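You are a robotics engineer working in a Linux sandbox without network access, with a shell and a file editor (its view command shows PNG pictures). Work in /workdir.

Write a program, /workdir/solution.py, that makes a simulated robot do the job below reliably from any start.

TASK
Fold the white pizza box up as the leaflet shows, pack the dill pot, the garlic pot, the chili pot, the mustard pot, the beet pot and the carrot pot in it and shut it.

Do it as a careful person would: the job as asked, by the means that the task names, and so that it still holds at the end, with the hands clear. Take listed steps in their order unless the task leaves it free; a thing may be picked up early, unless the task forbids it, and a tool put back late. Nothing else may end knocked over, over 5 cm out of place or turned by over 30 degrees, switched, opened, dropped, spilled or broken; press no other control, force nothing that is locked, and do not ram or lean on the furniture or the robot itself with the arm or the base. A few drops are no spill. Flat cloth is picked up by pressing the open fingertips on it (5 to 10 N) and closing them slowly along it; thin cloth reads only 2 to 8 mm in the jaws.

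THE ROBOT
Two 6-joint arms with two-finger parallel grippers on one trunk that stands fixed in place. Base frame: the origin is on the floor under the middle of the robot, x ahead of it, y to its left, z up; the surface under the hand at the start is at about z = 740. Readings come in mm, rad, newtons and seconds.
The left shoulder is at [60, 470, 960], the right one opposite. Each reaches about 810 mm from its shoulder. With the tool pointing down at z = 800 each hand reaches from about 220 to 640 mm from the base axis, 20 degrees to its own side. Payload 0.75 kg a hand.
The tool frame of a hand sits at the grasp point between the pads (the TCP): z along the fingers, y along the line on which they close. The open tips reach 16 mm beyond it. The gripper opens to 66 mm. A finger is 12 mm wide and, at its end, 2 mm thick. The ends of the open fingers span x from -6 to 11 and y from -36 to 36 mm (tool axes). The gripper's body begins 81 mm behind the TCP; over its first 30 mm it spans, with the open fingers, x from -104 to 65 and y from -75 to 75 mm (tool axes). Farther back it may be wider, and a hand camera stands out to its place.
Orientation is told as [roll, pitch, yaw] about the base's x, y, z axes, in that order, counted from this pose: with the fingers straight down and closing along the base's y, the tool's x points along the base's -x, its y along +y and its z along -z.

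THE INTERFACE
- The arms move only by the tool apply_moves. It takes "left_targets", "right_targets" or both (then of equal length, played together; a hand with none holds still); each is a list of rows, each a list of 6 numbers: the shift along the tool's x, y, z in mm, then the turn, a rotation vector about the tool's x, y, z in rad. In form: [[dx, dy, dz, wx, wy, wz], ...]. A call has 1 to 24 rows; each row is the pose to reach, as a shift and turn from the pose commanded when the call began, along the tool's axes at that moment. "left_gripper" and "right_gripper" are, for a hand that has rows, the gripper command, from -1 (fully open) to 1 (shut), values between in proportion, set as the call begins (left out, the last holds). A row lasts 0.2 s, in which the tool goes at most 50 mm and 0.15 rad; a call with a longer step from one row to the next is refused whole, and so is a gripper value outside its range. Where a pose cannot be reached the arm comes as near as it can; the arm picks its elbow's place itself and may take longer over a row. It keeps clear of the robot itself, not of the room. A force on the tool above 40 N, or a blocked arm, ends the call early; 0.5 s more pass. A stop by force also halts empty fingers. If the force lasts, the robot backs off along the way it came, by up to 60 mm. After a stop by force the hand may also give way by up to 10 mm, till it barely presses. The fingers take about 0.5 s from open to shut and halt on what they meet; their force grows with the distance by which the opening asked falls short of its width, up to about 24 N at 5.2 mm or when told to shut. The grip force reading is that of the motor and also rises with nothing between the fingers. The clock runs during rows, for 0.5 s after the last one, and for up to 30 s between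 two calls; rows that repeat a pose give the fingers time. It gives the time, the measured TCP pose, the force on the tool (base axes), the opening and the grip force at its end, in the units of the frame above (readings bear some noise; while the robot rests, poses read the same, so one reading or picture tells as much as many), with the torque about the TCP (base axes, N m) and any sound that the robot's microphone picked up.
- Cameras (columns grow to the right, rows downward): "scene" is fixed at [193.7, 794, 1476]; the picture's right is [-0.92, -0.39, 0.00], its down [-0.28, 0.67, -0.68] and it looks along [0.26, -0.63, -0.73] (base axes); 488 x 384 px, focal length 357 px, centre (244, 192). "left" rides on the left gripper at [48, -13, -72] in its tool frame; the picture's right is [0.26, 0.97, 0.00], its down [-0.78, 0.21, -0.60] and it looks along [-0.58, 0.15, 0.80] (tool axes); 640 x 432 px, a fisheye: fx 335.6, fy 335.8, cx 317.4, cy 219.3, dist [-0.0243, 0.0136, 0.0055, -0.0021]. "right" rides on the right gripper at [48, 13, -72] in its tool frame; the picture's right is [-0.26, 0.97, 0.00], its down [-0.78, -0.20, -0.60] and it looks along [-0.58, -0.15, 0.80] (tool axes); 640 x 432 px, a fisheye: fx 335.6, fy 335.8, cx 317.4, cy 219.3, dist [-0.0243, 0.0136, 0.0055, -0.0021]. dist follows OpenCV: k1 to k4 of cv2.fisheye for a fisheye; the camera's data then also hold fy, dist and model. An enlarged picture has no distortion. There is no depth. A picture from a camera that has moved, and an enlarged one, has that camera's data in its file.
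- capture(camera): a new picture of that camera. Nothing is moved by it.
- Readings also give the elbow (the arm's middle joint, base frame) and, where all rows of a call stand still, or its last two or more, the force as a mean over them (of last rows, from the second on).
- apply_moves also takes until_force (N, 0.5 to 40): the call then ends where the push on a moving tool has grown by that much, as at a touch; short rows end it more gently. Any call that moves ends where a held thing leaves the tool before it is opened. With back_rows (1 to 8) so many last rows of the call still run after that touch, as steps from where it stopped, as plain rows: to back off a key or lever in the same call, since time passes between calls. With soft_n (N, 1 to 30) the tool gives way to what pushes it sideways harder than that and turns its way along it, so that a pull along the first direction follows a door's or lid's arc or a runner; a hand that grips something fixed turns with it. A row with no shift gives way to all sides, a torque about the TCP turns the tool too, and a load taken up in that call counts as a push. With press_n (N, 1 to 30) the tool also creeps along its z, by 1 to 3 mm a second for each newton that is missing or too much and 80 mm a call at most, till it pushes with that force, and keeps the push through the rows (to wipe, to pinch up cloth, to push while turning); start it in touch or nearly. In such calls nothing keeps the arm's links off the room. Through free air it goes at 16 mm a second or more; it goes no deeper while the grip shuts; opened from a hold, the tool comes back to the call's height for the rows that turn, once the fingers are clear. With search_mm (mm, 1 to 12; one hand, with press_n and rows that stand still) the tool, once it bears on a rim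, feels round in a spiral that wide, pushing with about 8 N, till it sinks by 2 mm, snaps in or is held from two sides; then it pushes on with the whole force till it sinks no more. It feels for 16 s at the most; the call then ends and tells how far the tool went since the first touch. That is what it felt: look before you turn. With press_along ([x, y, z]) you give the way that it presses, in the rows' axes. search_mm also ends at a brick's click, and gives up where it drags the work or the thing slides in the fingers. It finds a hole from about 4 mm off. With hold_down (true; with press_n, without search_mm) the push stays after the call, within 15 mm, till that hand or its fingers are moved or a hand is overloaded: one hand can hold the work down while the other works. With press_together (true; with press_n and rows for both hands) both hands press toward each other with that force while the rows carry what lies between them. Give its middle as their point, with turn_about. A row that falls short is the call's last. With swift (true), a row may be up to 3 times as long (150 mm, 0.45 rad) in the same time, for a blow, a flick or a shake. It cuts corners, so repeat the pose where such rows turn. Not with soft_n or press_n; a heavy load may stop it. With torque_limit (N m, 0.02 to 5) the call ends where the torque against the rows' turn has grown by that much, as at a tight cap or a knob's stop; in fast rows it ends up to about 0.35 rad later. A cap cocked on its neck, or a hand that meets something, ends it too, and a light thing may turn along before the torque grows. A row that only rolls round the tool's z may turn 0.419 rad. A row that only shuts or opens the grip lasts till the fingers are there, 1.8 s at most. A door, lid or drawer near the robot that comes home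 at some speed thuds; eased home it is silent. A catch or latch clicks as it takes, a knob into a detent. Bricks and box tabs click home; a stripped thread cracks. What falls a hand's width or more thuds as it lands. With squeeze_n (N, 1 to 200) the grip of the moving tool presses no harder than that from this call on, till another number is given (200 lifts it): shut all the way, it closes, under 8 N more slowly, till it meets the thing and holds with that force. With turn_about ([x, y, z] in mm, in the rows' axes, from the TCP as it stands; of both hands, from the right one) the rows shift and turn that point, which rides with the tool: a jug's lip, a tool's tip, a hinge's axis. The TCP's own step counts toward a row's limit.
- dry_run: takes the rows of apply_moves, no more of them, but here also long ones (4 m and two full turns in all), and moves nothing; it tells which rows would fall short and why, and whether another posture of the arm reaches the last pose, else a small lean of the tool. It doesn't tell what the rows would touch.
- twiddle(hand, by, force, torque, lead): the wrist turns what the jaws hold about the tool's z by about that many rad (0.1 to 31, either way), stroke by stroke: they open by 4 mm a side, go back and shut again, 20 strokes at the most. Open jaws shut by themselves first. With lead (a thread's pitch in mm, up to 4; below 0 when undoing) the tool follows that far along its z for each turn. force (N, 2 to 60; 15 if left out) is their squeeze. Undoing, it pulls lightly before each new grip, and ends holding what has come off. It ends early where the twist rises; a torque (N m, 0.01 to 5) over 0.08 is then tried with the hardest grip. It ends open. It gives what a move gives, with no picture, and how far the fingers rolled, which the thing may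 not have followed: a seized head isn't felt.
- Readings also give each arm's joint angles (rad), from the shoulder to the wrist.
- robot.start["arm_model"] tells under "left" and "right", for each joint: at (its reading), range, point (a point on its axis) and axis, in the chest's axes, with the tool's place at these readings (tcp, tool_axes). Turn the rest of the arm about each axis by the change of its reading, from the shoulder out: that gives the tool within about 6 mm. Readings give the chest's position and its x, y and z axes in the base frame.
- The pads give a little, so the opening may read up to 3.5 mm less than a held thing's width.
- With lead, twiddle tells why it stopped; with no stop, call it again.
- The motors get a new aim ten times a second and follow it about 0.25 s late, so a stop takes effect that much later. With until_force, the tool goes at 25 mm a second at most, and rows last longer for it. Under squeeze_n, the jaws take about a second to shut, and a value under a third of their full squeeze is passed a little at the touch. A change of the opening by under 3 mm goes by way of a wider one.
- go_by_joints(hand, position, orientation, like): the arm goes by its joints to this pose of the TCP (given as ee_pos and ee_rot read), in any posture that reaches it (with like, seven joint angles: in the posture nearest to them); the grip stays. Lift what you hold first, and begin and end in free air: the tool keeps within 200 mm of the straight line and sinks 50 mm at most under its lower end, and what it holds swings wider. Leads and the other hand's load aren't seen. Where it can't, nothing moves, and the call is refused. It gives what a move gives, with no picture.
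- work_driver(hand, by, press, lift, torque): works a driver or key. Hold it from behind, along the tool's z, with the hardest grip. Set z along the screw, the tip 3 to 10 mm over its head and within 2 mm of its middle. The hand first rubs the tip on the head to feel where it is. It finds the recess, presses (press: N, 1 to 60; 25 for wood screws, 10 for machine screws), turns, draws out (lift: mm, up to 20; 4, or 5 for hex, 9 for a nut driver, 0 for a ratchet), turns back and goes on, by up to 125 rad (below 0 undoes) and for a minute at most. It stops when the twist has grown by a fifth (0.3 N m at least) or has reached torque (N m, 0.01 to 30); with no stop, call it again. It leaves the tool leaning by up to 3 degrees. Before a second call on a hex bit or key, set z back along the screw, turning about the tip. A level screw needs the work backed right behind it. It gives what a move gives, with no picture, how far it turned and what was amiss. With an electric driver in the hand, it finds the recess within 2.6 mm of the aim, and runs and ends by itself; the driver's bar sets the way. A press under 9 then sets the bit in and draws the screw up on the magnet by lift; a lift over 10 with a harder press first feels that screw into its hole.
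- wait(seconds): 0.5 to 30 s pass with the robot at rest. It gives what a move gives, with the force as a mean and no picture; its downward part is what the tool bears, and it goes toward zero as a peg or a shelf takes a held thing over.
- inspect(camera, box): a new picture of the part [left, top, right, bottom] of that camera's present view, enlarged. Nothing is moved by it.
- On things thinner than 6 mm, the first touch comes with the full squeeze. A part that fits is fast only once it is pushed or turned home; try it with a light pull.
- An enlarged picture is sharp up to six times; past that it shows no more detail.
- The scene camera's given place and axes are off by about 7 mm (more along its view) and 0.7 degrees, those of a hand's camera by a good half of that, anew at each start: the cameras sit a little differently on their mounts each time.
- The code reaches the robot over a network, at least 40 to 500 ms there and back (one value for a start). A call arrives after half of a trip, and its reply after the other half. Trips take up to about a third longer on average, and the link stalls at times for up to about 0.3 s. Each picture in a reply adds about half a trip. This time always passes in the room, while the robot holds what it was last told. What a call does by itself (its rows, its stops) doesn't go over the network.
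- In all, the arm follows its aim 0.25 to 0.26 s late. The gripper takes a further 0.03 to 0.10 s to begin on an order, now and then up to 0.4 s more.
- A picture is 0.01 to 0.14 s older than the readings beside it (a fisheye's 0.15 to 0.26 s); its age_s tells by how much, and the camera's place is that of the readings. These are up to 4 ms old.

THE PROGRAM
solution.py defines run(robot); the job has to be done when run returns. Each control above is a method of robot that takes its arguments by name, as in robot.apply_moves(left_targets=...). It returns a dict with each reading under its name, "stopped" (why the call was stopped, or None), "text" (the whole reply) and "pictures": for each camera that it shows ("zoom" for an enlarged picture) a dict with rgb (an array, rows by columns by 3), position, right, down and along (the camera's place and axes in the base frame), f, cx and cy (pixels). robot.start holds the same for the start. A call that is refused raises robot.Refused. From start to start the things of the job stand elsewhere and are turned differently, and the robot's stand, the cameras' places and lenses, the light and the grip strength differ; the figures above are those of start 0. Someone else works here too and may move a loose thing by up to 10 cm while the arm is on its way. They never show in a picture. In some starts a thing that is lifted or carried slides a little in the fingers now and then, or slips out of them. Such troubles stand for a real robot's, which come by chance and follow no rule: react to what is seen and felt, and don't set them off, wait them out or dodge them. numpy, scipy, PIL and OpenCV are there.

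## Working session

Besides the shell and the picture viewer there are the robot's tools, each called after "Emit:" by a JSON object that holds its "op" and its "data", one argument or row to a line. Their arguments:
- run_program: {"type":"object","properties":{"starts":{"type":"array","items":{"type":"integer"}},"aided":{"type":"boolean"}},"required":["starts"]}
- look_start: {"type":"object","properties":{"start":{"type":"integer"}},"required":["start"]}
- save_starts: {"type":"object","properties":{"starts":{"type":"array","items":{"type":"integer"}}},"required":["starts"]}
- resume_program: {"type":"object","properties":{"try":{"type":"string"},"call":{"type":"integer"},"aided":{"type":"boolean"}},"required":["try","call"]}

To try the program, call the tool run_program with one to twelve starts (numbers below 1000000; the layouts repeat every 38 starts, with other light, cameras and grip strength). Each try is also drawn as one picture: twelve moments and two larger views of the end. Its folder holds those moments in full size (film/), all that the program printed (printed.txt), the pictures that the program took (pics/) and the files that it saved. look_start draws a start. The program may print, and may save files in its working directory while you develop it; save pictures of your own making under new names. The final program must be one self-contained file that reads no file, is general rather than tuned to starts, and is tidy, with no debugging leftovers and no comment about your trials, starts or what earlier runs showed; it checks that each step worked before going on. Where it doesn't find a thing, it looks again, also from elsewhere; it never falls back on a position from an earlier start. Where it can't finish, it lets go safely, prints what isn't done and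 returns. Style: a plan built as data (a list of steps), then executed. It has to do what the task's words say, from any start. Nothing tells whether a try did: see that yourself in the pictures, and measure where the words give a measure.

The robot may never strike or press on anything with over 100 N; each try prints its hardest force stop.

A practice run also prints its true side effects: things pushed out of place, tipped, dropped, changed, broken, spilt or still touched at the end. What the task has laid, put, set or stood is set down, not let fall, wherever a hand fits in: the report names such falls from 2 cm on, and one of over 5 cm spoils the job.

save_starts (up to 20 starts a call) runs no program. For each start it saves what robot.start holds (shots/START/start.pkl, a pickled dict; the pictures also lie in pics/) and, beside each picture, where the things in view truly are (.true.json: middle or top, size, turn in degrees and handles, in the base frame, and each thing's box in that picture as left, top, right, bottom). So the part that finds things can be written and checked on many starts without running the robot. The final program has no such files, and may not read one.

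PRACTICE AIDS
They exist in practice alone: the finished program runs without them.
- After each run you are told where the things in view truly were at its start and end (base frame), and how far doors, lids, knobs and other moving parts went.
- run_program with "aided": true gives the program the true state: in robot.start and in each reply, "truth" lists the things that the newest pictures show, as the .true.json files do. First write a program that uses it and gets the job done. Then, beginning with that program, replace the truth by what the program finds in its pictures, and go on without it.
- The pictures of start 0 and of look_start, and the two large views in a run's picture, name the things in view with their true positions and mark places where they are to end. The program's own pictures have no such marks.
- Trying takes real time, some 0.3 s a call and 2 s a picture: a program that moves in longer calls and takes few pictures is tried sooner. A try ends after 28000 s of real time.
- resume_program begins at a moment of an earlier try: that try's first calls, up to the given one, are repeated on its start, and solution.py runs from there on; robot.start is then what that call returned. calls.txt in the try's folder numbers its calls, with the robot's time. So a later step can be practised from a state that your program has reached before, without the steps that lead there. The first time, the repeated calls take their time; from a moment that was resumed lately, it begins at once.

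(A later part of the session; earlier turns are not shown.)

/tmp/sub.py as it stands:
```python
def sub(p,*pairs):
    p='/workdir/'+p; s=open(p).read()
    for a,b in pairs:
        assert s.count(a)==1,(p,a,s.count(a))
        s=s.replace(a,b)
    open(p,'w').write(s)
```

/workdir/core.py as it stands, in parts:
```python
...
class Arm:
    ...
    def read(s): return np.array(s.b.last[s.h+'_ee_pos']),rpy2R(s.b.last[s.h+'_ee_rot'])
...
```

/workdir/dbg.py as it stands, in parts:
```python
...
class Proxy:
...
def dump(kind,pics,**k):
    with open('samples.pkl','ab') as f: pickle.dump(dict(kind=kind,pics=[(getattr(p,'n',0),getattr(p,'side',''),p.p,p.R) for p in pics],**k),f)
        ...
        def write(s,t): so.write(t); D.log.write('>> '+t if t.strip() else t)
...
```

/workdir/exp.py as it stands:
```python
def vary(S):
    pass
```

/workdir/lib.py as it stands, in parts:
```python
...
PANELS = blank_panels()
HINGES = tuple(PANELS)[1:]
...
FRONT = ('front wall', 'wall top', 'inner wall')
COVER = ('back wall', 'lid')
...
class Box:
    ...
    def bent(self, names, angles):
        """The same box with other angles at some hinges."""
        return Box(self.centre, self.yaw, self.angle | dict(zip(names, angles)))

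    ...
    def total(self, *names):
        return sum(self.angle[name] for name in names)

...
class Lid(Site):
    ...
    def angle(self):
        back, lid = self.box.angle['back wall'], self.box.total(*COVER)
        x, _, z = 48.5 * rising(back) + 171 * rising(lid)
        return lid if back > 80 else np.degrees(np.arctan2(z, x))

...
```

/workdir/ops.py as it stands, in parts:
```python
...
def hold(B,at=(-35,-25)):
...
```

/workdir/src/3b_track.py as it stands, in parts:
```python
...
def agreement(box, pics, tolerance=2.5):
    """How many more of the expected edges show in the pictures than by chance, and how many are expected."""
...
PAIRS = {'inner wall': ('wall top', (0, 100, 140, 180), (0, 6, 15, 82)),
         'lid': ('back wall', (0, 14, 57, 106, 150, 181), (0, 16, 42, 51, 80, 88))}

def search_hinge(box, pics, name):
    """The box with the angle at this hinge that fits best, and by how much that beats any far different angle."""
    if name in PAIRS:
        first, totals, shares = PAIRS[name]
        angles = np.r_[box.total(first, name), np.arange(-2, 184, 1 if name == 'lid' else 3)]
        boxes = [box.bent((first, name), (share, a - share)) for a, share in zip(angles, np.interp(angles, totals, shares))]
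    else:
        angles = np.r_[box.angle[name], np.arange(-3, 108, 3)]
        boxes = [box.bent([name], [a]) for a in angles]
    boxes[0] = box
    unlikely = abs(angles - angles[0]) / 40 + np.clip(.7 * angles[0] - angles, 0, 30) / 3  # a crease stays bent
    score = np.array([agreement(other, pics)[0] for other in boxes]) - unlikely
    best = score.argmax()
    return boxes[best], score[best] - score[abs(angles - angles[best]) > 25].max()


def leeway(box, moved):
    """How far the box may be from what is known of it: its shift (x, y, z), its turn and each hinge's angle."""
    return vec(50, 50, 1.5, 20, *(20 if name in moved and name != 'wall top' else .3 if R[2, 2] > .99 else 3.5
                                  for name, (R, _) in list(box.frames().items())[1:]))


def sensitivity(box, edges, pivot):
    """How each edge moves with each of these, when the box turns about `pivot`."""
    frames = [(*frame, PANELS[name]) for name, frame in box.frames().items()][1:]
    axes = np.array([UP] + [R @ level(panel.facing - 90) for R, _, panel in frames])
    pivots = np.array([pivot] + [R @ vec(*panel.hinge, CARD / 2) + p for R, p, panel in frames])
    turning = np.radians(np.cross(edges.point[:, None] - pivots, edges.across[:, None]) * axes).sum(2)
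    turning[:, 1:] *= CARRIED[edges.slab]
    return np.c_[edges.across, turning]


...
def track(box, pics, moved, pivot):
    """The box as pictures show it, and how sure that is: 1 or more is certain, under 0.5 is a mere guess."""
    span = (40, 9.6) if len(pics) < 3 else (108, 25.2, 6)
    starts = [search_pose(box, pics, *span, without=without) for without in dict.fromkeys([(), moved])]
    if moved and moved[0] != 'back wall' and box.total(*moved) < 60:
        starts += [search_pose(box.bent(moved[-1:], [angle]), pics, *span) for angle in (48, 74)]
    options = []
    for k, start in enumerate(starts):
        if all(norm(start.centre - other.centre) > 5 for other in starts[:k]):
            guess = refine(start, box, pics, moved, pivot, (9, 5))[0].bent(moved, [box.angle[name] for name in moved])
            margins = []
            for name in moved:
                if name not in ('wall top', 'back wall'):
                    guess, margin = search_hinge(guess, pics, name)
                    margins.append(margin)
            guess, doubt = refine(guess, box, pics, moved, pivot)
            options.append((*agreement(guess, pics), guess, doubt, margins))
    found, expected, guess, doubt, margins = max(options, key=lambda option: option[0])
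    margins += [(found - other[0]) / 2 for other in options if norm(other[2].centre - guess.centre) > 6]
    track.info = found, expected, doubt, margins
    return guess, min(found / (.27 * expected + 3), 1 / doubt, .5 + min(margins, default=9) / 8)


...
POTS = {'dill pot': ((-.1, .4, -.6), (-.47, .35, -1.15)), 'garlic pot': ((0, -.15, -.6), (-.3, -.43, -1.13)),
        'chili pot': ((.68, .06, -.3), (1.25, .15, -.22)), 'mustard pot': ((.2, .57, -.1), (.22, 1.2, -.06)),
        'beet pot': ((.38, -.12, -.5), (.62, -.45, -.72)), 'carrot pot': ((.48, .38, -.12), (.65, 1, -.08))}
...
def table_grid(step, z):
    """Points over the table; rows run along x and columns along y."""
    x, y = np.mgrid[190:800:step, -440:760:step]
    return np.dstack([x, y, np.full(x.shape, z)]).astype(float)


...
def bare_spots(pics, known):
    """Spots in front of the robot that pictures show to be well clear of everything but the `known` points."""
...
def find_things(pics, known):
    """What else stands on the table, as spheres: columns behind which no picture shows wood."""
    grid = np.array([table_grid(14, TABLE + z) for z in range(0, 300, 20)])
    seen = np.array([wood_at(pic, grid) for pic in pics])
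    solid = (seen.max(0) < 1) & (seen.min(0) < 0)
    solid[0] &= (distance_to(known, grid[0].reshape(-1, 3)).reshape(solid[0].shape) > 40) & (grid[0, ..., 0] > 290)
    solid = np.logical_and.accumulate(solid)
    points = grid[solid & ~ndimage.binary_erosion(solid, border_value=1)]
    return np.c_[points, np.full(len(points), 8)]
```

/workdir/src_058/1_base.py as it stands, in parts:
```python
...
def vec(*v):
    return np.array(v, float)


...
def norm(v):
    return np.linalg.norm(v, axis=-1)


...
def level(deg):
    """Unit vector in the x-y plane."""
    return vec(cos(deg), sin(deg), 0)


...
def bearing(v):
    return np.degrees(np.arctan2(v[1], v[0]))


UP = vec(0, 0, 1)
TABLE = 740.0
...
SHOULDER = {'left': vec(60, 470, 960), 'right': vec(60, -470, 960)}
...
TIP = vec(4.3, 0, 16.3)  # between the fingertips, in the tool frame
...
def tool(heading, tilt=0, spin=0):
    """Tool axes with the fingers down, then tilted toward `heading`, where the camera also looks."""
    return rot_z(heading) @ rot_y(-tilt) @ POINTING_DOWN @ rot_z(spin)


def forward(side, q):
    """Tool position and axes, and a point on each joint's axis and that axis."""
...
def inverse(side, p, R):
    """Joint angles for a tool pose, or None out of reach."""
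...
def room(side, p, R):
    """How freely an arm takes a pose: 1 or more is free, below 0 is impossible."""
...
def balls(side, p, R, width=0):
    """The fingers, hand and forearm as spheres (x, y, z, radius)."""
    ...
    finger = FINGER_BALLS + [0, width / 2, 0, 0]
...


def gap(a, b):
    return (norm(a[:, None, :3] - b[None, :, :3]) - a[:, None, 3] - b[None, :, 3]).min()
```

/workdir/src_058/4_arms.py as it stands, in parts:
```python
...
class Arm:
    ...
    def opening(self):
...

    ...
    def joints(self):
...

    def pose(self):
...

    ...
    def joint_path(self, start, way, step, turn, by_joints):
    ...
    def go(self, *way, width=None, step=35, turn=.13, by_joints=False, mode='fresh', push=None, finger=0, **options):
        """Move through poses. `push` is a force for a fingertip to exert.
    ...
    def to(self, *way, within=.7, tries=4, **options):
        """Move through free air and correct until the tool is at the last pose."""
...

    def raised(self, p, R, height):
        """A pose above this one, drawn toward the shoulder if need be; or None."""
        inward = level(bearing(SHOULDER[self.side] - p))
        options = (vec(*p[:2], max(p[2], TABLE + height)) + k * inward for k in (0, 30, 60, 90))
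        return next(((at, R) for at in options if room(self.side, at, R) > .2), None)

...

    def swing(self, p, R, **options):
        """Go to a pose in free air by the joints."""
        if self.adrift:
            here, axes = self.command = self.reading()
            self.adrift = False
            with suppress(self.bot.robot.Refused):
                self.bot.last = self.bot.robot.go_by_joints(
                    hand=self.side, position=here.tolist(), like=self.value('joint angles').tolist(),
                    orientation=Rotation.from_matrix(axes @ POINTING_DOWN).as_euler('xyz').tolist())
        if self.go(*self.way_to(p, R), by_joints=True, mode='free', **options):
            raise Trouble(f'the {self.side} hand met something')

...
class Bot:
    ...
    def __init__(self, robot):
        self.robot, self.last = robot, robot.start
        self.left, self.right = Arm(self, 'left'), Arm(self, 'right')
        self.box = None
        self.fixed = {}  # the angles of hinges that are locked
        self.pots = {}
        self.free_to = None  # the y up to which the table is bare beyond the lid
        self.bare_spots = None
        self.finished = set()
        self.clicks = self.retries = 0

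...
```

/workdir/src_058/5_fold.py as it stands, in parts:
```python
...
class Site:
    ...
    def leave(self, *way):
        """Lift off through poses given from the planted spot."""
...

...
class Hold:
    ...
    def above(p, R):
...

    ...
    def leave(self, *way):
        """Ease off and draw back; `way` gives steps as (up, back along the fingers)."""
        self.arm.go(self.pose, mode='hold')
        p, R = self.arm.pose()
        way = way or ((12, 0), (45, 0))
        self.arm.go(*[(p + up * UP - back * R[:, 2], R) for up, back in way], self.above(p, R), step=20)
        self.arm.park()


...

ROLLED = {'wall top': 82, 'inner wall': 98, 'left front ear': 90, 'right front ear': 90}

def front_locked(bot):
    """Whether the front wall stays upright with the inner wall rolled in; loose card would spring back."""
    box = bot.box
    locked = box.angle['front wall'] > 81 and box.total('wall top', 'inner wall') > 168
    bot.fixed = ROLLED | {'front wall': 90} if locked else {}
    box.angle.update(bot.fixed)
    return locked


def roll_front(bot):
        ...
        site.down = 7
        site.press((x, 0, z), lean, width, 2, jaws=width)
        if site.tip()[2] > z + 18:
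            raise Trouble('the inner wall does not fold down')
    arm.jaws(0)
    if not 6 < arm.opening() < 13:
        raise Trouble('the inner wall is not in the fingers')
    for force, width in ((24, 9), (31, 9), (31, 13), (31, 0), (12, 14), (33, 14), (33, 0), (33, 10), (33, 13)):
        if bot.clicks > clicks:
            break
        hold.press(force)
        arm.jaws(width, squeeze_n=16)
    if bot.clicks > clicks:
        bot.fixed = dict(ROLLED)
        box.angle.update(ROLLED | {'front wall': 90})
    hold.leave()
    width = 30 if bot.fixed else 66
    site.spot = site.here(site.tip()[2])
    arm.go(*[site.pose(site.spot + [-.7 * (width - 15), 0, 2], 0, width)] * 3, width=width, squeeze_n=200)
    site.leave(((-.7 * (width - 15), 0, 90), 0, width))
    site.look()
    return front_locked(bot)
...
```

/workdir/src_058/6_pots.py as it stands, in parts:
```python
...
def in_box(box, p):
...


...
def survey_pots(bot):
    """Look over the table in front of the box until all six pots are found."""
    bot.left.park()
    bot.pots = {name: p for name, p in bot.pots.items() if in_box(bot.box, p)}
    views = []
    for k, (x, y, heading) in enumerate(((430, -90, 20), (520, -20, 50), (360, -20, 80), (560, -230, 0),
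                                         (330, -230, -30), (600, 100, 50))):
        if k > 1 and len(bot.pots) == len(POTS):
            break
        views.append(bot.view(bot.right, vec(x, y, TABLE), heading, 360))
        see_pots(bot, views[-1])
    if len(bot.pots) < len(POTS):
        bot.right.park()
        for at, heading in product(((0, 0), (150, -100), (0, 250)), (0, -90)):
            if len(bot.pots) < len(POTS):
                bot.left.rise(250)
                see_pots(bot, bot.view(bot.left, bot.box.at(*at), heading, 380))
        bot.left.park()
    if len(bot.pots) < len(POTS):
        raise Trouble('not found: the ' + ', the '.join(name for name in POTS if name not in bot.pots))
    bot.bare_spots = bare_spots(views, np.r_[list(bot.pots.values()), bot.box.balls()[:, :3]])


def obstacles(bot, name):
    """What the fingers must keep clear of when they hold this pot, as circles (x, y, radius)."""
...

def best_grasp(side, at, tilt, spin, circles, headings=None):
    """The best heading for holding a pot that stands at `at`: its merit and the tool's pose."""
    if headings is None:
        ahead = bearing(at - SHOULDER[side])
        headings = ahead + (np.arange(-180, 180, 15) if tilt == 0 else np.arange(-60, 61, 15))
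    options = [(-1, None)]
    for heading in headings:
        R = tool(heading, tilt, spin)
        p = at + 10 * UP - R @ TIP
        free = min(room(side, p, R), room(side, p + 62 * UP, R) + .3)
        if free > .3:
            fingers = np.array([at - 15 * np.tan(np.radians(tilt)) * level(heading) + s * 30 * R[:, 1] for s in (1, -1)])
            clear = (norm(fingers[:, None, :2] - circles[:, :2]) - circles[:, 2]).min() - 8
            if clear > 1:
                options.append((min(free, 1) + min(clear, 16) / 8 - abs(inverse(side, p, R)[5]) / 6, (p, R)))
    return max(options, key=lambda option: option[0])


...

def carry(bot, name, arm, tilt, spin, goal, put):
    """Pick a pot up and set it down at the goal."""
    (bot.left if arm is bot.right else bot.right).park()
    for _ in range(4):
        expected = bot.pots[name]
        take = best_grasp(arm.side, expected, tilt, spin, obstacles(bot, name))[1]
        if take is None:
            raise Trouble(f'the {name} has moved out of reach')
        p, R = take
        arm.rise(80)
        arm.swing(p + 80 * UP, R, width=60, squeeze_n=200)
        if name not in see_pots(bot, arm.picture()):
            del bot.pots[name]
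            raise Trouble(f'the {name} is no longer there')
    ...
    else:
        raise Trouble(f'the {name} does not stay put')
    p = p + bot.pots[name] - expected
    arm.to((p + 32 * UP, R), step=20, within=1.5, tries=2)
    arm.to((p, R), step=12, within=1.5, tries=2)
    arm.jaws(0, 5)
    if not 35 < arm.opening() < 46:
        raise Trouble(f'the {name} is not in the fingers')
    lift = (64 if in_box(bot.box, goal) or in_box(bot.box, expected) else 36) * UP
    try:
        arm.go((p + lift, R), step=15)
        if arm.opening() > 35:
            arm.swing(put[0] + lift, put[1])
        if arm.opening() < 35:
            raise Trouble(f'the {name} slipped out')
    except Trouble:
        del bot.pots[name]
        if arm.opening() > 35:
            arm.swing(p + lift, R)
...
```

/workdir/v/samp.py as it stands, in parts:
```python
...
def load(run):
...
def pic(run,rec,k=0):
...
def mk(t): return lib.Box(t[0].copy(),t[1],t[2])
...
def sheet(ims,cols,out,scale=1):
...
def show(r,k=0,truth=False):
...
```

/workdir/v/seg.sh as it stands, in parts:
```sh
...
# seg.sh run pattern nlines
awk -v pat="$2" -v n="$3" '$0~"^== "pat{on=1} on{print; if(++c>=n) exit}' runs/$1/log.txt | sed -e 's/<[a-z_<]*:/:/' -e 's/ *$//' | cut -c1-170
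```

View /tmp/a.png

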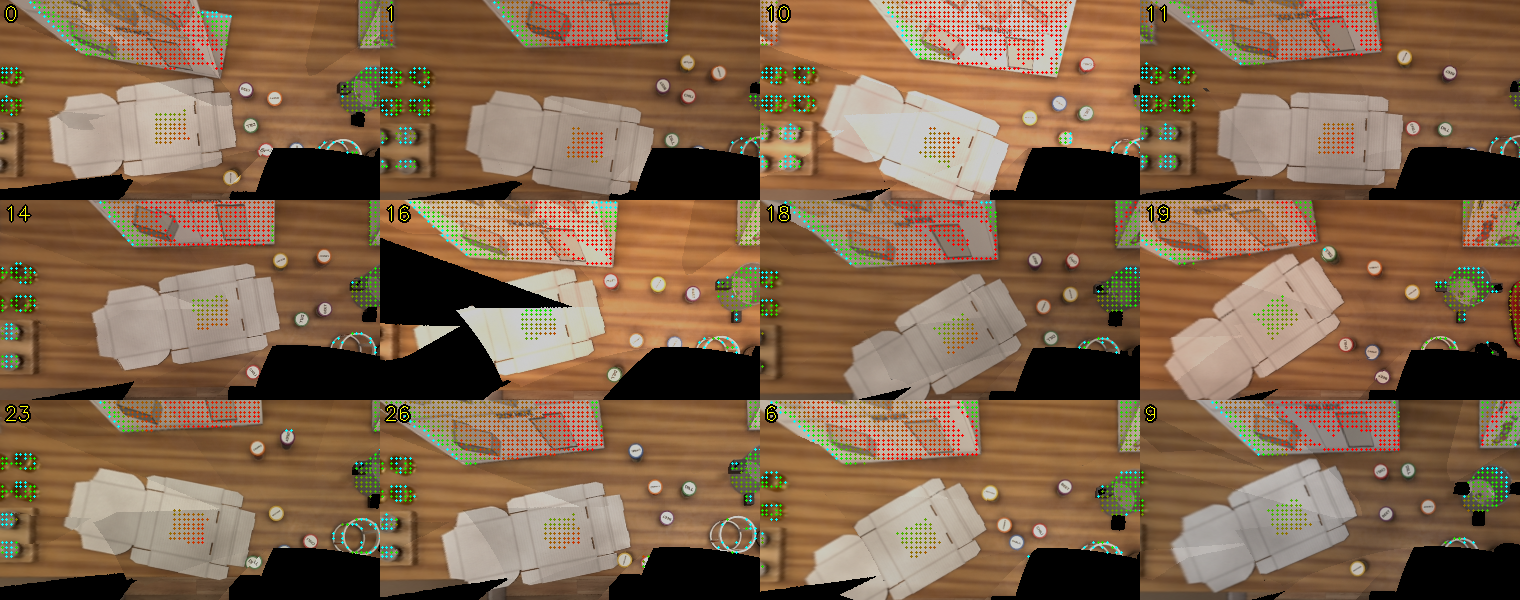

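```bash
cd /workdir; python - <<'E'
import sys; sys.path.insert(0,'/tmp')
from sub import sub
sub('src/3b_track.py',('''    """What else stands on the table, as spheres: columns behind which no picture shows wood."""
    grid = np.array([table_grid(14, TABLE + z) for z in range(0, 300, 20)])
''','''    """What else stands on the table, as spheres: columns, leaning like a leaflet, behind which no picture shows wood."""
    grid = np.array([table_grid(14, TABLE + z) + [.3 * z, 0, 0] for z in range(0, 300, 20)])
'''),('''    solid = np.logical_and.accumulate(solid)
''','''    solid[0] = ndimage.binary_opening(solid[0], np.ones((2, 2)))
    solid = np.logical_and.accumulate(solid)
'''))
sub('src/1_base.py',("""b[None, :, 3]).min()""","""b[None, :, 3]).min(initial=999)"""))
s=open('src/4_arms.py').read()
old=s[s.index('    def raised(self'):s.index('    def swing(self')]
new='''    def raised(self, p, R, height, back):
        """A pose above this one and drawn toward the shoulder, farther if need be; or None."""
        inward = level(bearing(SHOULDER[self.side] - p))
        options = (vec(*p[:2], max(p[2], TABLE + height)) + (back + k) * inward for k in (0, 30, 60, 90))
        return next(((at, R) for at in options if room(self.side, at, R) > .2), None)

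    def way_to(self, p, R):
        """Poses that lead to this one without brushing the other arm, the box or anything else."""
        other = self.bot.left if self is self.bot.right else self.bot.right
        groups = [balls(other.side, *other.pose(), other.opening()) + [0, 0, 0, 10], self.bot.things]
        groups += [self.bot.box.balls()] if self.bot.box else []
        here, options = self.pose(), []
        for k, detour in enumerate((None, (0, 80), (150, 0), (210, 0), (150, 80), (280, 0), (280, 80), (340, 0))):
            way = [self.raised(*here, *detour), self.raised(p, R, *detour), (p, R)] if detour else [(p, R)]
            if all(way):
                path = [self.joints()] + self.joint_path(here, way, 25, .2, True)
                bodies = [balls(self.side, *forward(self.side, q + self.offsets)[:2], self.opening()) for q in path]
                gaps = np.array([[gap(group, body) for group in groups] for body in bodies])
                options.append(((gaps - gaps[[0, -1]].min(0, initial=12)).min(), -k, way))
                if options[-1][0] > -2:
                    break
        return max(options)[2]

'''
sub('src/4_arms.py',(old,new),("""        self.bare_spots = None
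""","""        self.bare_spots = None
        self.things = np.zeros((0, 4))  # whatever else stands on the table, as spheres
"""))
sub('src/6_pots.py',('''    for k, (x, y, heading) in enumerate(((430, -90, 20), (520, -20, 50), (360, -20, 80), (560, -230, 0),
                                         (330, -230, -30), (600, 100, 50))):
        if k > 1 and len(bot.pots) == len(POTS):
''','''    for k, (x, y, heading) in enumerate(((400, -50, 40), (350, -300, 110), (450, -150, -20), (350, -150, 100),
                                         (300, 0, 40), (560, -230, 0), (300, -200, 0))):
        if k > 2 and len(bot.pots) == len(POTS):
'''),('''    bot.bare_spots = bare_spots(views, np.r_[list(bot.pots.values()), bot.box.balls()[:, :3]])
''','''    known = np.r_[list(bot.pots.values()), bot.box.balls(PANELS)[:, :3]]
    bot.bare_spots, bot.things = bare_spots(views, known), find_things(views, known)
'''))
s=open('src/6_pots.py').read()
old=s[s.index('def best_grasp('):s.index('def carry(')]
new='''def best_grasp(bot, name, side, at, tilt, spin, headings=None):
    """The best pose for holding this pot at `at`, or None. After a failed try the hand may come nearer to things."""
    if headings is None:
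        ahead = bearing(at - SHOULDER[side])
        headings = ahead + (np.arange(-180, 180, 15) if tilt == 0 else np.arange(-60, 61, 15))
    circles, options = obstacles(bot, name), [(-.2 - bot.retries, None)]
    for heading in headings:
        R = tool(heading, tilt, spin)
        p = at + 10 * UP - R @ TIP
        free = min(room(side, p, R), room(side, p + 62 * UP, R) + .3)
        if free > .3:
            fingers = np.array([at - 15 * np.tan(np.radians(tilt)) * level(heading) + s * 30 * R[:, 1] for s in (1, -1)])
            clear = (norm(fingers[:, None, :2] - circles[:, :2]) - circles[:, 2]).min() - 8
            if clear > 1:
                crowded = max(0, 24 - gap(bot.things, balls(side, p, R, 60)))
                merit = min(free, 1) + min(clear, 16) / 8 - abs(inverse(side, p, R)[5]) / 6 - crowded / 6
                options.append((merit, (p, R)))
    return max(options, key=lambda option: option[0])[1]


def plan_carry(bot, name, goals, arms, tilts=(0, 10, 20, 28, 36, 44), headings=None):
    """An arm, its tilt and spin, and the first of the goals to which it can take the pot; or None."""
    for tilt, arm in product(tilts, arms):
        for spin in (0, 180)[:1 + (tilt > 0)]:
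            if best_grasp(bot, name, arm.side, bot.pots[name], tilt, spin):
                for goal in goals:
                    put = best_grasp(bot, name, arm.side, goal, tilt, spin, headings)
                    if put:
                        return arm, tilt, spin, goal, put
    return None


'''
sub('src/6_pots.py',(old,new),("best_grasp(arm.side, expected, tilt, spin, obstacles(bot, name))[1]","best_grasp(bot, name, arm.side, expected, tilt, spin)"),
("(64 if in_box(bot.box, goal)","(60 if in_box(bot.box, goal)"),("arm.go((p + lift, R), step=15)","arm.to((p + lift, R), step=15, within=5, tries=2)"))
E
grep -n "go((p + lift\|to((p + lift" src/6_pots.py; cat > v/ev.py <<'E'
import os; os.environ['OMP_NUM_THREADS']='1'; os.environ['OPENBLAS_NUM_THREADS']='1'
import sys,time,glob; sys.path.insert(0,'/workdir/v')
from samp import *
from multiprocessing import Pool
cv2.setNumThreads(1)
pat=sys.argv[1]; filt=sys.argv[2] if len(sys.argv)>2 else ''; every=int(sys.argv[3]) if len(sys.argv)>3 else 1
def one(run):
    out=[]
    for i,s in enumerate(load(run)):
        if s['kind']!='track' or not re.search(filt,s['step']) or i%every or not s['truth']: continue
        try: P=[pic(run,r) for r in s['pics']]
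        except AssertionError: continue
        t0=time.process_time(); b,sure=lib.track(mk(s['prior']),P,s['moved'],s['pivot']); ok=sure>=1-.12*(len(P)-1)
        out.append(dict(run=run,i=i,step=s['step'],moved=s['moved'],ok=ok,sure=sure,got=(b.centre,b.yaw,b.angle),truth=s['truth'],prior=s['prior'],info=lib.track.info,time=time.process_time()-t0,n=len(P),eye=P[0].p))
    return out
if __name__=='__main__':
    runs=sorted(os.path.basename(r) for p in pat.split(',') for r in glob.glob(f'/workdir/runs/{p}'))
    with Pool(2) as p: R=sum(p.map(one,runs,1),[])
    pickle.dump(R,open('/tmp/ev.pkl','wb'))
E
python build.py exp.py; time python v/ev.py '058_*'; python v/rep.py 7 25
```

```text
109:        arm.to((p + lift, R), step=15, within=5, tries=2)
move pots out of the way  10 pos [1.1 1.5 1.8] ang [0. 0. 0.] fit 0.86 0.90 t 0.09 ok 1.00 why fit/sp/m [0, 0, 0]
fold up one side wall     71 pos [0.6 1.  1.7] ang [0.5 1.4 1.9] fit 0.75 0.94 t 0.32 ok 1.00 why fit/sp/m [0, 0, 0]
fold up the other side w  71 pos [0.5 1.  1.4] ang [0.5 1.6 2.2] fit 0.75 0.96 t 0.31 ok 1.00 why fit/sp/m [0, 0, 0]
fold in the right front   43 pos [0.7 1.6 4.6] ang [0.6 1.2 1.3] fit 0.77 0.91 t 0.38 ok 0.98 why fit/sp/m [0, 0, 1]
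fold in the left front e  41 pos [0.6 1.  1.3] ang [0.8 1.4 1.6] fit 0.74 0.91 t 0.40 ok 1.00 why fit/sp/m [0, 0, 0]
fold in the right back e  50 pos [0.8 1.3 1.7] ang [0.2 0.7 1.2] fit 0.80 0.92 t 0.29 ok 1.00 why fit/sp/m [0, 0, 0]
fold in the left back ea  42 pos [0.9 1.5 1.6] ang [0.2 0.5 0.7] fit 0.76 0.89 t 0.45 ok 1.00 why fit/sp/m [0, 0, 0]
crease the inner wall     66 pos [0.5 1.1 1.5] ang [0.1 0.8 2. ] fit 0.78 0.91 t 0.41 ok 1.00 why fit/sp/m [0, 0, 0]
fold up the front wall    38 pos [0.6 1.1 2.8] ang [ 0.8  2.  65. ] fit 0.69 0.87 t 0.66 ok 0.97 why fit/sp/m [0, 0, 1]
roll the inner wall over  78 pos [0.6 1.1 2.2] ang [ 0.4  2.9 42.8] fit 0.51 0.85 t 0.37 ok 0.82 why fit/sp/m [4, 8, 6]
fold up the right lid wi  90 pos [0.8 1.7 2.3] ang [0.4 1.2 2.5] fit 0.57 0.78 t 0.33 ok 0.92 why fit/sp/m [6, 0, 0]
fold up the left lid win  60 pos [1.4 2.1 3. ] ang [0.6 1.3 2.4] fit 0.40 0.85 t 0.29 ok 0.98 why fit/sp/m [1, 1, 0]
fold up the lid flap      42 pos [1.6 3.2 3.8] ang [1.5 3.1 5.9] fit 0.59 0.81 t 0.41 ok 0.95 why fit/sp/m [3, 0, 0]
fold up the back wall an  61 pos [0.7 2.5 3.3] ang [0.  2.1 4.2] fit 0.36 0.68 t 1.73 ok 0.67 why fit/sp/m [23, 2, 1]
pack the six pots         149 pos [1.  1.6 2.5] ang [0. 0. 0.] fit 0.04 0.71 t 0.32 ok 0.65 why fit/sp/m [55, 18, 0]
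shut the lid              99 pos [0.  2.4 8.7] ang [0.  3.8 9.5] fit 0.45 0.80 t 2.13 ok 0.33 why fit/sp/m [30, 38, 1]
12
58/1:19 ok [-4.5 -0.6]  fit 0.83 n180 sp0.3 m[10.1]
58/1:76 ok [ 3.8 -0.6]  fit 0.79 n145 sp0.9 m[23.4]
58/10:85 ok [2.6 2.8]  fit 0.81 n125 sp0.5 m[11.7]
58/11:21 ok [-4.4 -0.8]  fit 0.82 n177 sp0.3 m[10.2]
58/19:55 ok [-0.7  0.4] fw54+43 fit 0.61 n225 sp0.8 m[7.9]
58/19:123 ok [-0.1  8.7] bw88+10 fit 0.86 n112 sp0.8 m[27.8 18.6]
58/19:124 ok [-0.7  8.3] bw88+9 fit 0.85 n148 sp0.8 m[49.6]
58/23:47 ok [-0.5  0.4] iw72+61 fit 0.74 n227 sp0.8 m[35.3  4.2]
58/26:53 ok [ 0.1 -0. ] ls86-12 fit 0.69 n165 sp0.5 m[]
58/6:51 ok [-2.8  0.2] iw69+65 fit 0.76 n215 sp1.0 m[36.1  8.3]
58/6:58 ok [-0.7 -0.3] fw55+7 iw77-6 fit 0.85 n119 sp0.5 m[15.5 10.4 16.4]
58/6:62 ok [-0.  0.] fw55+7 iw76-6 fit 0.88 n147 sp0.4 m[33.7 22.5]
real	6m35.650s
user	10m59.201s
sys	0m15.145s
```

```bash
cd /workdir; cat > /tmp/a.py <<'E'
import sys; sys.path.insert(0,'/workdir/v')
from samp import *
R=pickle.load(open('/tmp/ev.pkl','rb'))
good=[];bad=[]
for r in R:
    g,t=mk(r['got']),mk(r['truth']); f,x,doubt,mar=r['info']
    d=np.linalg.norm((g.centre-t.centre)[:2]); e={n:g.angle[n]-t.angle[n] for n in r['moved']}
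    if 'wall top' in e: e['inner wall']+=e.pop('wall top')
    if 'back wall' in e: e['lid']+=e['back wall']
    m=max([abs(v) for v in e.values()]+[0])
    rec=(round(f/x,2),round(f),round(x),r['n'],round(doubt,1),round(min(mar,default=99)),round(d,1),round(m),r['run'][9:],r['i'],r['step'][:14])
    (good if d<5 and m<9 and abs(g.yaw-t.yaw)<3 else bad).append(rec)
P=lambda L:print('\n'.join(' '.join(map(str,map(lambda v:v.item() if hasattr(v,'item') else v,x))) for x in L))
print('ratio found exp n doubt margin d ang'); print('GOOD',len(good)); P([x for x in sorted(good) if x[3]==1][:26]); print('BAD',len(bad)); P(sorted(bad)[::-1][:34])
E
python /tmp/a.py
```

```text
ratio found exp n doubt margin d ang
GOOD 950
0.15 21 141 1 0.8 99 1.2 0 26 143 shut the lid
0.15 27 179 1 0.8 18 2.4 3 26 163 shut the lid
0.16 12 76 1 2.0 33 1.2 0 26 58 roll the inner
0.16 28 178 1 0.7 19 2.2 4 26 158 shut the lid
0.16 34 209 1 0.7 25 2.2 3 26 89 fold up the ba
0.16 35 214 1 0.7 31 2.7 3 26 148 shut the lid
0.18 26 142 1 0.7 99 0.8 0 26 99 pack the six p
0.18 36 200 1 0.9 27 1.9 3 26 84 fold up the ba
0.2 40 202 1 0.7 31 2.6 4 26 153 shut the lid
0.21 32 152 1 0.7 99 1.2 0 19 80 fold up the ba
0.22 55 248 1 0.5 20 1.6 1 10 73 fold up the ri
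0.23 33 141 1 0.8 99 0.8 0 26 135 pack the six p
0.23 40 169 1 0.7 99 0.8 0 26 80 fold up the ba
0.24 23 95 1 1.0 26 0.6 0 0 63 roll the inner
0.24 40 171 1 0.7 12 1.0 3 26 77 fold up the li
0.24 47 196 1 0.7 15 1.9 0 26 67 fold up the ri
0.24 48 203 1 0.6 17 1.5 1 11 61 fold up the ri
0.24 60 248 1 0.4 25 0.8 0 11 68 fold up the ri
0.25 35 139 1 0.7 99 1.6 0 0 85 pack the six p
0.25 58 236 1 0.5 44 3.7 7 26 94 fold up the ba
0.25 62 245 1 0.5 28 1.1 1 11 63 fold up the ri
0.26 37 139 1 0.7 99 1.3 0 0 122 shut the lid
0.26 44 168 1 0.5 99 1.2 0 19 86 pack the six p
0.26 54 209 1 0.6 16 1.5 1 10 71 fold up the ri
0.27 41 151 1 0.6 28 0.6 1 19 77 fold up the li
0.27 46 167 1 0.5 99 1.2 0 19 118 shut the lid
BAD 61
0.56 76 136 1 0.5 1 0.3 92 16 53 roll the inner
0.56 68 122 1 0.5 3 0.5 68 6 56 roll the inner
0.54 126 234 1 0.3 76 1.4 18 1 80 fold up the ba
0.51 57 112 1 0.8 19 8.8 10 19 123 shut the lid
0.5 119 239 1 0.3 74 2.4 18 10 88 fold up the ba
0.5 74 148 1 0.8 50 8.4 9 19 124 shut the lid
0.49 64 131 1 0.6 2 0.6 86 0 57 roll the inner
0.48 91 190 1 0.3 1 1.5 44 11 22 fold in the ri
0.46 105 230 1 0.4 73 2.4 18 11 83 fold up the ba
0.44 94 216 1 0.5 44 1.1 13 23 76 fold up the ba
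0.42 102 241 1 0.3 76 1.4 16 18 75 fold up the ba
0.41 89 215 1 1.0 8 2.2 65 6 51 fold up the fr
0.39 88 227 1 0.8 4 0.4 61 23 47 fold up the fr
0.38 89 234 1 0.4 62 2.0 17 0 83 fold up the ba
0.37 81 216 1 0.4 73 0.8 15 19 82 fold up the ba
0.34 28 84 1 1.2 11 1.6 45 19 54 roll the inner
0.28 59 214 1 0.5 54 3.1 16 26 82 fold up the ba
0.26 58 225 2 0.8 8 0.8 43 19 55 roll the inner
0.25 88 349 2 0.4 83 2.8 15 26 83 fold up the ba
0.16 104 658 3 0.5 99 5.7 0 10 153 pack the six p
0.14 99 694 3 0.5 99 5.6 0 10 138 pack the six p
0.13 90 701 3 0.4 99 6.2 0 10 128 pack the six p
0.11 79 703 3 0.5 99 7.0 0 10 158 pack the six p
0.07 51 692 3 0.7 99 7.9 0 10 148 pack the six p
0.06 56 939 4 0.5 99 6.9 0 10 134 pack the six p
0.06 5 92 1 2.7 3 45.7 144 23 77 fold up the ba
0.05 7 128 1 1.3 99 22.0 0 19 69 fold up the le
0.04 27 755 4 0.7 99 7.3 0 10 139 pack the six p
0.03 39 1250 5 0.4 99 5.6 0 10 135 pack the six p
0.01 13 1245 5 0.4 99 5.5 0 10 140 pack the six p
0.01 13 1121 5 0.5 99 6.5 0 10 130 pack the six p
0.01 1 198 2 2.9 10 43.1 141 23 78 fold up the ba
-0.02 -20 973 4 0.6 99 10.1 0 10 129 pack the six p
-0.04 -44 989 4 0.7 99 10.8 0 10 149 pack the six p
```

```bash
cd /workdir; for s in 19 1 11; do echo "--- $s"; awk '/^== roll/{f=1} /^== fold up the right lid/{f=0} f' runs/058_start$s/log.txt | sed -e 's/<[a-z_<]*:/:/' | cut -c1-175 | grep -B7 -A12 -m1 "click" | tail -n +1 | grep -v "^==" | head -0;  awk '/^== roll/{f=1;next} /^== fold up the right lid/{f=0} f' runs/058_start$s/log.txt | sed -e 's/<[a-z_<]*:/:/' | cut -c1-175 | grep -B6 -A11 -m1 "!!.*click"; done
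```

```text
--- 19
990 press: A -14 -1 9 B -4 -1 9 ph 0 w 11/5 F 1 -0 -2 | 90 55 121 90 90 88 88 | -4 -0 2  
991 jaws: A -13 -0 10 B -5 -0 10 ph 0 w 8/29 F -0 0 -3 | 91 58 121 90 90 88 88 | -5 1 1 1 
992 press: R -16 -115 56 w 0/24 F -8 1 18 | 90 59 120 90 90 88 88 | -5 1 1 2 
993 press: R -16 -115 56 w 0/24 F -6 1 24 | 90 60 120 90 90 88 88 | -4 1 1 2 
994 jaws: A -13 1 12 B -3 1 12 ph 0 w 10/10 F 2 3 0 | 90 70 108 90 90 88 88 | -4 0 1 2 
995 press: R -14 -115 54 w 0/24 F -8 2 27 | 90 72 108 90 90 88 88 | -5 -0 2 2 
996 press: R -14 -115 54 w 0/24 F -0 -0 -0 | 89 83 96 90 90 89 89 | -3 -0 2  !! heard: click, click | stopped in row 1 (left hand): the held thing left the tool; 
997 press: R -13 -114 53 w 0/24 F -0 -1 25 | 90 83 97 90 90 89 89 | -4 -0 2  
998 jaws: A -13 0 12 B -3 0 12 ph 0 w 10/0 F -0 -1 -0 | 90 84 97 90 90 89 89 | -4 -0 2  
999 leave: R -14 -115 54 w 0/24 F 2 -1 0 | 90 80 98 90 90 89 89 | -4 0 1  
1000 leave: R -15 -113 56 w 0/24 F -1 0 -0 | 89 79 100 90 90 89 89 | -3 0 1  !! stopped in row 1 (left hand): the held thing left the tool; 
1001 rise: R -11 -115 69 w 0/24 F -4 1 -3 | 90 77 102 90 90 89 89 | -3 0 1  
1002 swing: R -9 -115 64 w 0/24 F -0 1 1 | 90 75 105 90 90 89 89 | -3 0 1  
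1003 swing: R 194 -86 213 w 66/0 F -3 2 -1 | 90 68 112 90 90 89 89 | -3 1 1  
1004 swing: R 466 -50 261 w 66/0 F -1 3 1 | 90 68 112 90 90 89 89 | -3 0 1  
1005 roll_front: A -21 4 16 B 9 5 17 ph 0 w 30/0 F -1 -2 0 | 88 56 96 89 89 88 88 | 5 3 1  
1006 leave: A -19 3 108 B 11 3 109 ph 1 w 30/0 F -0 1 -2 | 54 42 76 85 85 87 87 | 3 8 1  
1007 swing: A -20 2 105 B 10 2 106 ph 0 w 30/0 F 0 -0 2 | 54 42 76 85 85 87 87 | 3 8 1  
--- 1
947 press: A -13 1 12 B -2 1 12 ph -0 w 11/10 F -3 -3 1 | 91 53 123 90 90 88 88 | -1 1 0 1 
948 jaws: A -11 1 12 B -3 1 12 ph -0 w 8/24 F -1 -2 0 | 91 58 122 90 90 88 88 | -3 0 0 1 
949 press: R -15 -102 56 w 0/23 F -7 3 14 | 90 59 120 90 90 88 88 | -1 0 0 1 
950 press: R -14 -102 56 w 0/23 F -5 2 27 | 90 60 120 90 90 88 88 | -2 -0 1 2 
951 jaws: A -11 1 12 B -2 1 12 ph -0 w 9/5 F 0 -2 -0 | 90 70 110 90 90 88 88 | -3 -0 1 3 
952 press: R -13 -101 54 w 0/23 F -7 3 28 | 90 76 105 90 90 89 89 | -3 0 1 4 
953 jaws: A -11 1 12 B -1 1 12 ph 0 w 10/6 F -0 -1 0 | 90 80 100 90 90 89 89 | -3 -0 1 4 !! heard: click, click
954 leave: R -12 -102 54 w 0/23 F -0 1 -0 | 90 80 100 90 90 89 89 | -2 -1 2 1 
955 leave: R -10 -101 58 w 0/23 F 1 0 2 | 90 80 100 90 90 89 89 | -1 -1 1  !! stopped in row 3 (left hand): the held thing left the tool; 
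956 rise: R -9 -101 70 w 0/23 F -3 0 -3 | 90 80 100 90 90 89 89 | -1 -1 1  
957 swing: R -8 -101 66 w 0/23 F -1 0 1 | 90 80 100 90 90 89 89 | -1 -1 1  
958 swing: R -6 -78 125 w 66/0 F -1 0 -2 | 90 80 100 90 90 89 89 | -1 -1 1  
959 swing: R -0 -74 171 w 66/0 F -1 -0 -2 | 90 80 100 90 90 89 89 | -1 -1 1  !! right hand out of reach, : row 21 (row 21: the arm would meet the other arm; short by 4.0 mm an
>> Trouble (roll the inner wall over until its tabs click): the robot is in its own way
960 let_go: R -1 -74 171 w 66/0 F -0 0 -2 | 90 80 100 | -1 -1 1  !! right hand out of reach, : row 1 (row 1: the arm would meet the other arm; short by 17.0 mm and 0.017 rad)
>> The right hand is not clear: the robot is in its own way
961 let_go: A -20 1 19 B 9 1 19 ph 0 w 29/0 F 1 0 -3 | 90 78 101 | -1 -1 1  
962 let_go: A -16 5 74 B 13 5 74 ph 1 w 29/0 F 1 1 -2 | 90 78 101 | -1 -1 1  
--- 11
943 press: A -16 -2 15 B -1 -2 15 ph 0 w 16/4 F 5 4 0 | 90 47 122 90 90 88 88 | -1 -3 2  
944 press: A -13 -0 15 B -3 -0 15 ph 0 w 11/11 F -3 -4 2 | 91 53 123 90 90 88 88 | -3 -1 1  
945 jaws: A -12 0 14 B -3 0 14 ph 0 w 8/25 F -3 -3 1 | 91 58 122 90 90 88 88 | -4 -0 1 1 
946 press: R -15 -101 56 w 0/25 F -5 2 18 | 90 59 120 90 90 88 88 | -3 -1 1 1 
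947 press: R -15 -101 56 w 0/25 F -6 2 22 | 90 59 120 90 90 88 88 | -3 -1 1 2 
948 jaws: A -12 0 14 B -2 0 14 ph 0 w 10/2 F -1 -2 0 | 90 63 116 90 90 88 88 | -3 -1 1 2 
949 press: R -13 -101 54 w 0/25 F -7 2 27 | 90 80 100 90 90 89 89 | -3 -1 1 4 !! heard: click, click
950 press: R -13 -101 54 w 0/25 F -5 2 34 | 90 82 98 90 90 89 89 | -3 -1 1 4 
951 press: R -13 -101 54 w 0/25 F -6 2 30 | 90 84 97 90 90 89 89 | -3 -1 1 4 
952 jaws: A -10 -0 14 B -1 -0 14 ph 0 w 10/3 F -1 -2 -0 | 90 84 97 90 90 89 89 | -3 -1 1 3 
953 leave: R -12 -101 54 w 0/26 F 1 -0 -0 | 90 84 96 90 90 89 89 | -2 -1 2  
954 leave: R 19 -118 131 w 0/25 F -3 1 -2 | 90 84 96 90 90 89 89 | -2 -1 2  
955 swing: R 20 -118 127 w 0/25 F -1 0 1 | 90 84 96 90 90 89 89 | -2 -1 2  
956 swing: R 214 82 235 w 66/0 F 0 1 -3 | 90 84 96 90 90 89 89 | -2 -1 2  
957 swing: R 395 25 239 w 66/0 F -1 1 -1 | 90 84 96 90 90 89 89 | -2 -1 2  
958 swing: R 398 -52 262 w 66/0 F -0 1 -1 | 90 84 96 90 90 89 89 | -2 -1 2  
959 roll_front: A -21 1 22 B 9 1 22 ph 0 w 30/0 F 3 3 -2 | 89 82 97 90 90 89 89 | -2 -1 2  
960 leave: A -19 2 113 B 11 2 113 ph 1 w 30/0 F 0 0 -2 | 89 82 97 90 90 89 89 | -2 -1 2  
```

```bash
cd /workdir; python - <<'E'
import sys; sys.path.insert(0,'/tmp')
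from sub import sub
s=open('src/3b_track.py').read()
old=s[s.index('def search_hinge('):s.index('def sensitivity(')]
new='''def search_hinge(box, pics, name):
    """The box with the angle at this hinge that fits best, and by how much that beats any far different angle."""
    if name in PAIRS:
        first, totals, shares = PAIRS[name]
        most = 125 if name == 'inner wall' and box.angle['front wall'] < 72 else 184
        angles = np.r_[box.total(first, name), np.arange(-2, most, 1 if name == 'lid' else 3)]
        boxes = [box.bent((first, name), (share, a - share)) for a, share in zip(angles, np.interp(angles, totals, shares))]
    else:
        angles = np.r_[box.angle[name], np.arange(-3, 108, 3)]
        boxes = [box.bent([name], [a]) for a in angles]
    if name == 'front wall':  # it stands upright only with the inner wall rolled in, and else that springs out again
        loose = (35, 77) if box.total(*FRONT[1:]) > 150 else [box.angle[other] for other in FRONT[1:]]
        boxes = [box.bent(FRONT, (a, *(loose if a < 78 else (82, 98)))) for a in angles]
    boxes[0] = box
    unlikely = abs(angles - angles[0]) / 40 + np.clip(.55 * angles[0] - angles, 0, 30) / 3  # a crease stays bent
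    score = np.array([agreement(other, pics)[0] for other in boxes]) - unlikely
    best = score.argmax()
    return boxes[best], score[best] - score[abs(angles - angles[best]) > 25].max()


def leeway(box, moved):
    """How far the box may be from what is known of it: its shift (x, y, z), its turn and each hinge's angle."""
    frames = box.frames()
    slack = {name: 20 if name in moved and name != 'wall top' else .3 if frames[name][0][2, 2] > .99 else 3.5
             for name in HINGES}
    return vec(50, 50, 1.5, 20, *(slack | ({'back wall': .8} if box.total(*COVER) > 168 else {})).values())


'''
sub('src/3b_track.py',(old,new),("span = (40, 9.6) if len(pics) < 3 else (108, 25.2, 6)","span = (40, 9.6) if len(pics) < 3 else (108, 25.2, 6) if len(pics) < 5 else (180, 59.4, 9)"),
("found / (.27 * expected + 3)","found / (.15 * expected + 6)"))
sub('src/5_fold.py',("""        self.arm.go(*[(p + up * UP - back * R[:, 2], R) for up, back in way], self.above(p, R), step=20)
""","""        if self.arm.go(*[(p + up * UP - back * R[:, 2], R) for up, back in way], self.above(p, R), step=20):
            self.arm.go(self.above(p, R), step=20)
"""),("""    if bot.clicks > clicks:
        bot.fixed = dict(ROLLED)
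        box.angle.update(ROLLED | {'front wall': 90})
    hold.leave()
    width = 30 if bot.fixed else 66
""","""    width = 66
    if bot.clicks > clicks:
        width = 30
        box.angle.update(ROLLED)
    hold.leave()
"""),("""ROLLED = {'wall top': 82, 'inner wall': 98, 'left front ear': 90, 'right front ear': 90}""","""ROLLED = {'front wall': 90, 'wall top': 82, 'inner wall': 98, 'left front ear': 90, 'right front ear': 90}"""),
("""    locked = box.angle['front wall'] > 81 and box.total('wall top', 'inner wall') > 168
    bot.fixed = ROLLED | {'front wall': 90} if locked else {}
""","""    locked = abs(box.angle['front wall'] - 90) < 7 and box.total(*FRONT[1:]) > 165
    bot.fixed = ROLLED if locked else {}
"""))
E
cat > /tmp/b.py <<'E'
import re
s=open('/workdir/v/ev.py').read()
s=s.replace("        t0=time","        if s['step'].startswith('roll') and s['moved']==('front wall',): s['moved']=lib.FRONT\n        t0=time")
open('/workdir/v/ev.py','w').write(s)
E
python /tmp/b.py; python build.py exp.py; time python v/ev.py '058_*' 'roll|front wall'; python v/rep.py 7 25 x; python - <<'E'
import pickle
for r in pickle.load(open('/tmp/ev.pkl','rb')):
    if 'front wall' in r['moved'] and (r['truth'][2]['front wall']>80 or r['got'][2]['front wall']>80): print(r['run'][9:],r['i'],r['n'],'%.2f'%r['sure'],[round(r['got'][2][k]) for k in r['moved']],[round(r['truth'][2][k]) for k in r['moved']],[round(float(x),1) for x in (*r['info'][:3],*r['info'][3])])
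E
```

```text
fold up the front wall    38 pos [0.6 1.1 1.7] ang [0.8 2.  3.2] fit 0.69 0.87 t 0.58 ok 1.00 why fit/sp/m [0, 0, 0]
roll the inner wall over  78 pos [0.6 1.6 2.2] ang [ 0.6 12.1 67.5] fit 0.62 0.86 t 0.43 ok 0.91 why fit/sp/m [1, 3, 4]
14
58/0:63 NO [0.2 1.1] iw97-7 fit 0.76 n94 sp1.1 m[24.6 17.9]
58/1:52 NO [-1.9  0.5] iw74-24 fit 0.90 n236 sp0.3 m[41.1  0.8]
58/1:54 ok [0.5 0.6] iw101-12 fit 0.93 n200 sp0.4 m[20.4  5.8]
58/10:65 NO [0.6 1.8] iw100-28 fit 0.91 n88 sp1.0 m[31.8 18.9]
58/10:66 ok [0.8 1.6] iw100-30 fit 0.90 n200 sp0.7 m[49.8 16.3]
58/18:52 ok [0.7 1.7] iw98-20 fit 0.89 n107 sp0.9 m[28.2 14.7]
58/18:53 ok [0.2 1. ] iw98-21 fit 0.90 n201 sp0.6 m[38.  13.2]
58/23:57 ok [0.9 1.7] iw91-23 fit 0.93 n113 sp0.8 m[28.9 16.8]
58/26:53 ok [ 0.1 -0. ] ls86-12 fit 0.69 n165 sp0.5 m[]
58/26:58 NO [-3.4 -7. ] fw90+9 iw98-30 fit 0.76 n77 sp2.4 m[27.4 11.3 12.5]
58/26:59 ok [ 0.3 -0.3] iw98-20 fit 0.80 n187 sp0.8 m[55.8  5.9]
58/6:56 ok [-0.3  0.3] iw69+67 fit 0.85 n131 sp0.5 m[7.6 6.4]
58/6:62 ok [-0.  0.] fw55+7 iw76-6 fit 0.88 n147 sp0.4 m[30.7 25. ]
58/6:64 ok [-1.2  1.7] iw101-24 fit 0.91 n200 sp0.7 m[39.3 14.5]
0 63 1 0.90 [88, 37, 134] [90, 82, 97] [39.1, 94.4, 1.1, 24.6, 17.9]
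0 64 2 1.04 [90, 78, 99] [90, 82, 97] [99.6, 194.3, 0.7, 55.9, 4.4]
1 54 1 1.23 [90, 29, 138] [90, 78, 101] [116.2, 200.4, 0.4, 20.4, 5.8]
10 65 1 0.98 [88, 37, 114] [90, 79, 100] [49.2, 88.0, 1.0, 31.8, 18.9]
10 66 2 1.53 [88, 38, 111] [90, 79, 100] [110.7, 200.3, 0.7, 49.8, 16.3]
11 56 1 1.08 [88, 37, 135] [89, 82, 97] [45.4, 96.6, 0.9, 27.0, 14.9]
16 55 1 1.17 [88, 37, 137] [90, 79, 100] [52.4, 106.7, 0.9, 30.5, 17.4]
16 56 2 0.71 [90, 78, 100] [90, 79, 100] [120.6, 217.3, 0.7, 60.4, 1.7]
18 52 1 1.14 [88, 37, 122] [90, 81, 98] [57.2, 106.9, 0.9, 28.2, 14.7]
18 53 2 1.59 [90, 25, 133] [90, 81, 98] [111.5, 201.4, 0.6, 38.0, 13.2]
23 57 1 1.26 [88, 38, 119] [89, 88, 91] [65.6, 112.7, 0.8, 28.9, 16.8]
23 58 2 0.76 [90, 78, 99] [89, 88, 91] [128.5, 212.6, 0.7, 60.2, 2.0]
26 58 1 0.41 [98, 31, 118] [90, 82, 98] [31.5, 76.7, 2.4, 27.4, 11.3, 12.5]
26 59 2 1.23 [91, 35, 124] [90, 82, 98] [84.2, 186.7, 0.8, 55.8, 5.9]
6 63 1 1.00 [88, 37, 135] [90, 78, 101] [42.2, 82.3, 1.0, 26.9, 16.7]
6 64 2 1.49 [89, 24, 131] [90, 78, 101] [112.0, 200.5, 0.7, 39.3, 14.5]
real	0m33.168s
user	1m0.759s
sys	0m1.471s
```

```bash
cd /workdir; cat > /tmp/a.py <<'E'
import sys; sys.path.insert(0,'/workdir/v')
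from samp import *
R=pickle.load(open('/tmp/ev.pkl','rb')); ims=[]
for k in (('058_start6',56),('058_start1',52)):
    r=[r for r in R if (r['run'],r['i'])==k][0]; ims+=[show(r),show(r,truth=True)]; print([[round(r[q][2][n]) for n in lib.FRONT] for q in ('prior','got','truth')])
sheet(ims,2,'/tmp/a.png',1)
E
python /tmp/a.py
```

```text
[[48, 21, 120], [51, 22, 124], [51, 10, 69]]
[[47, 2, 74], [49, 4, 48], [52, 1, 74]]
```

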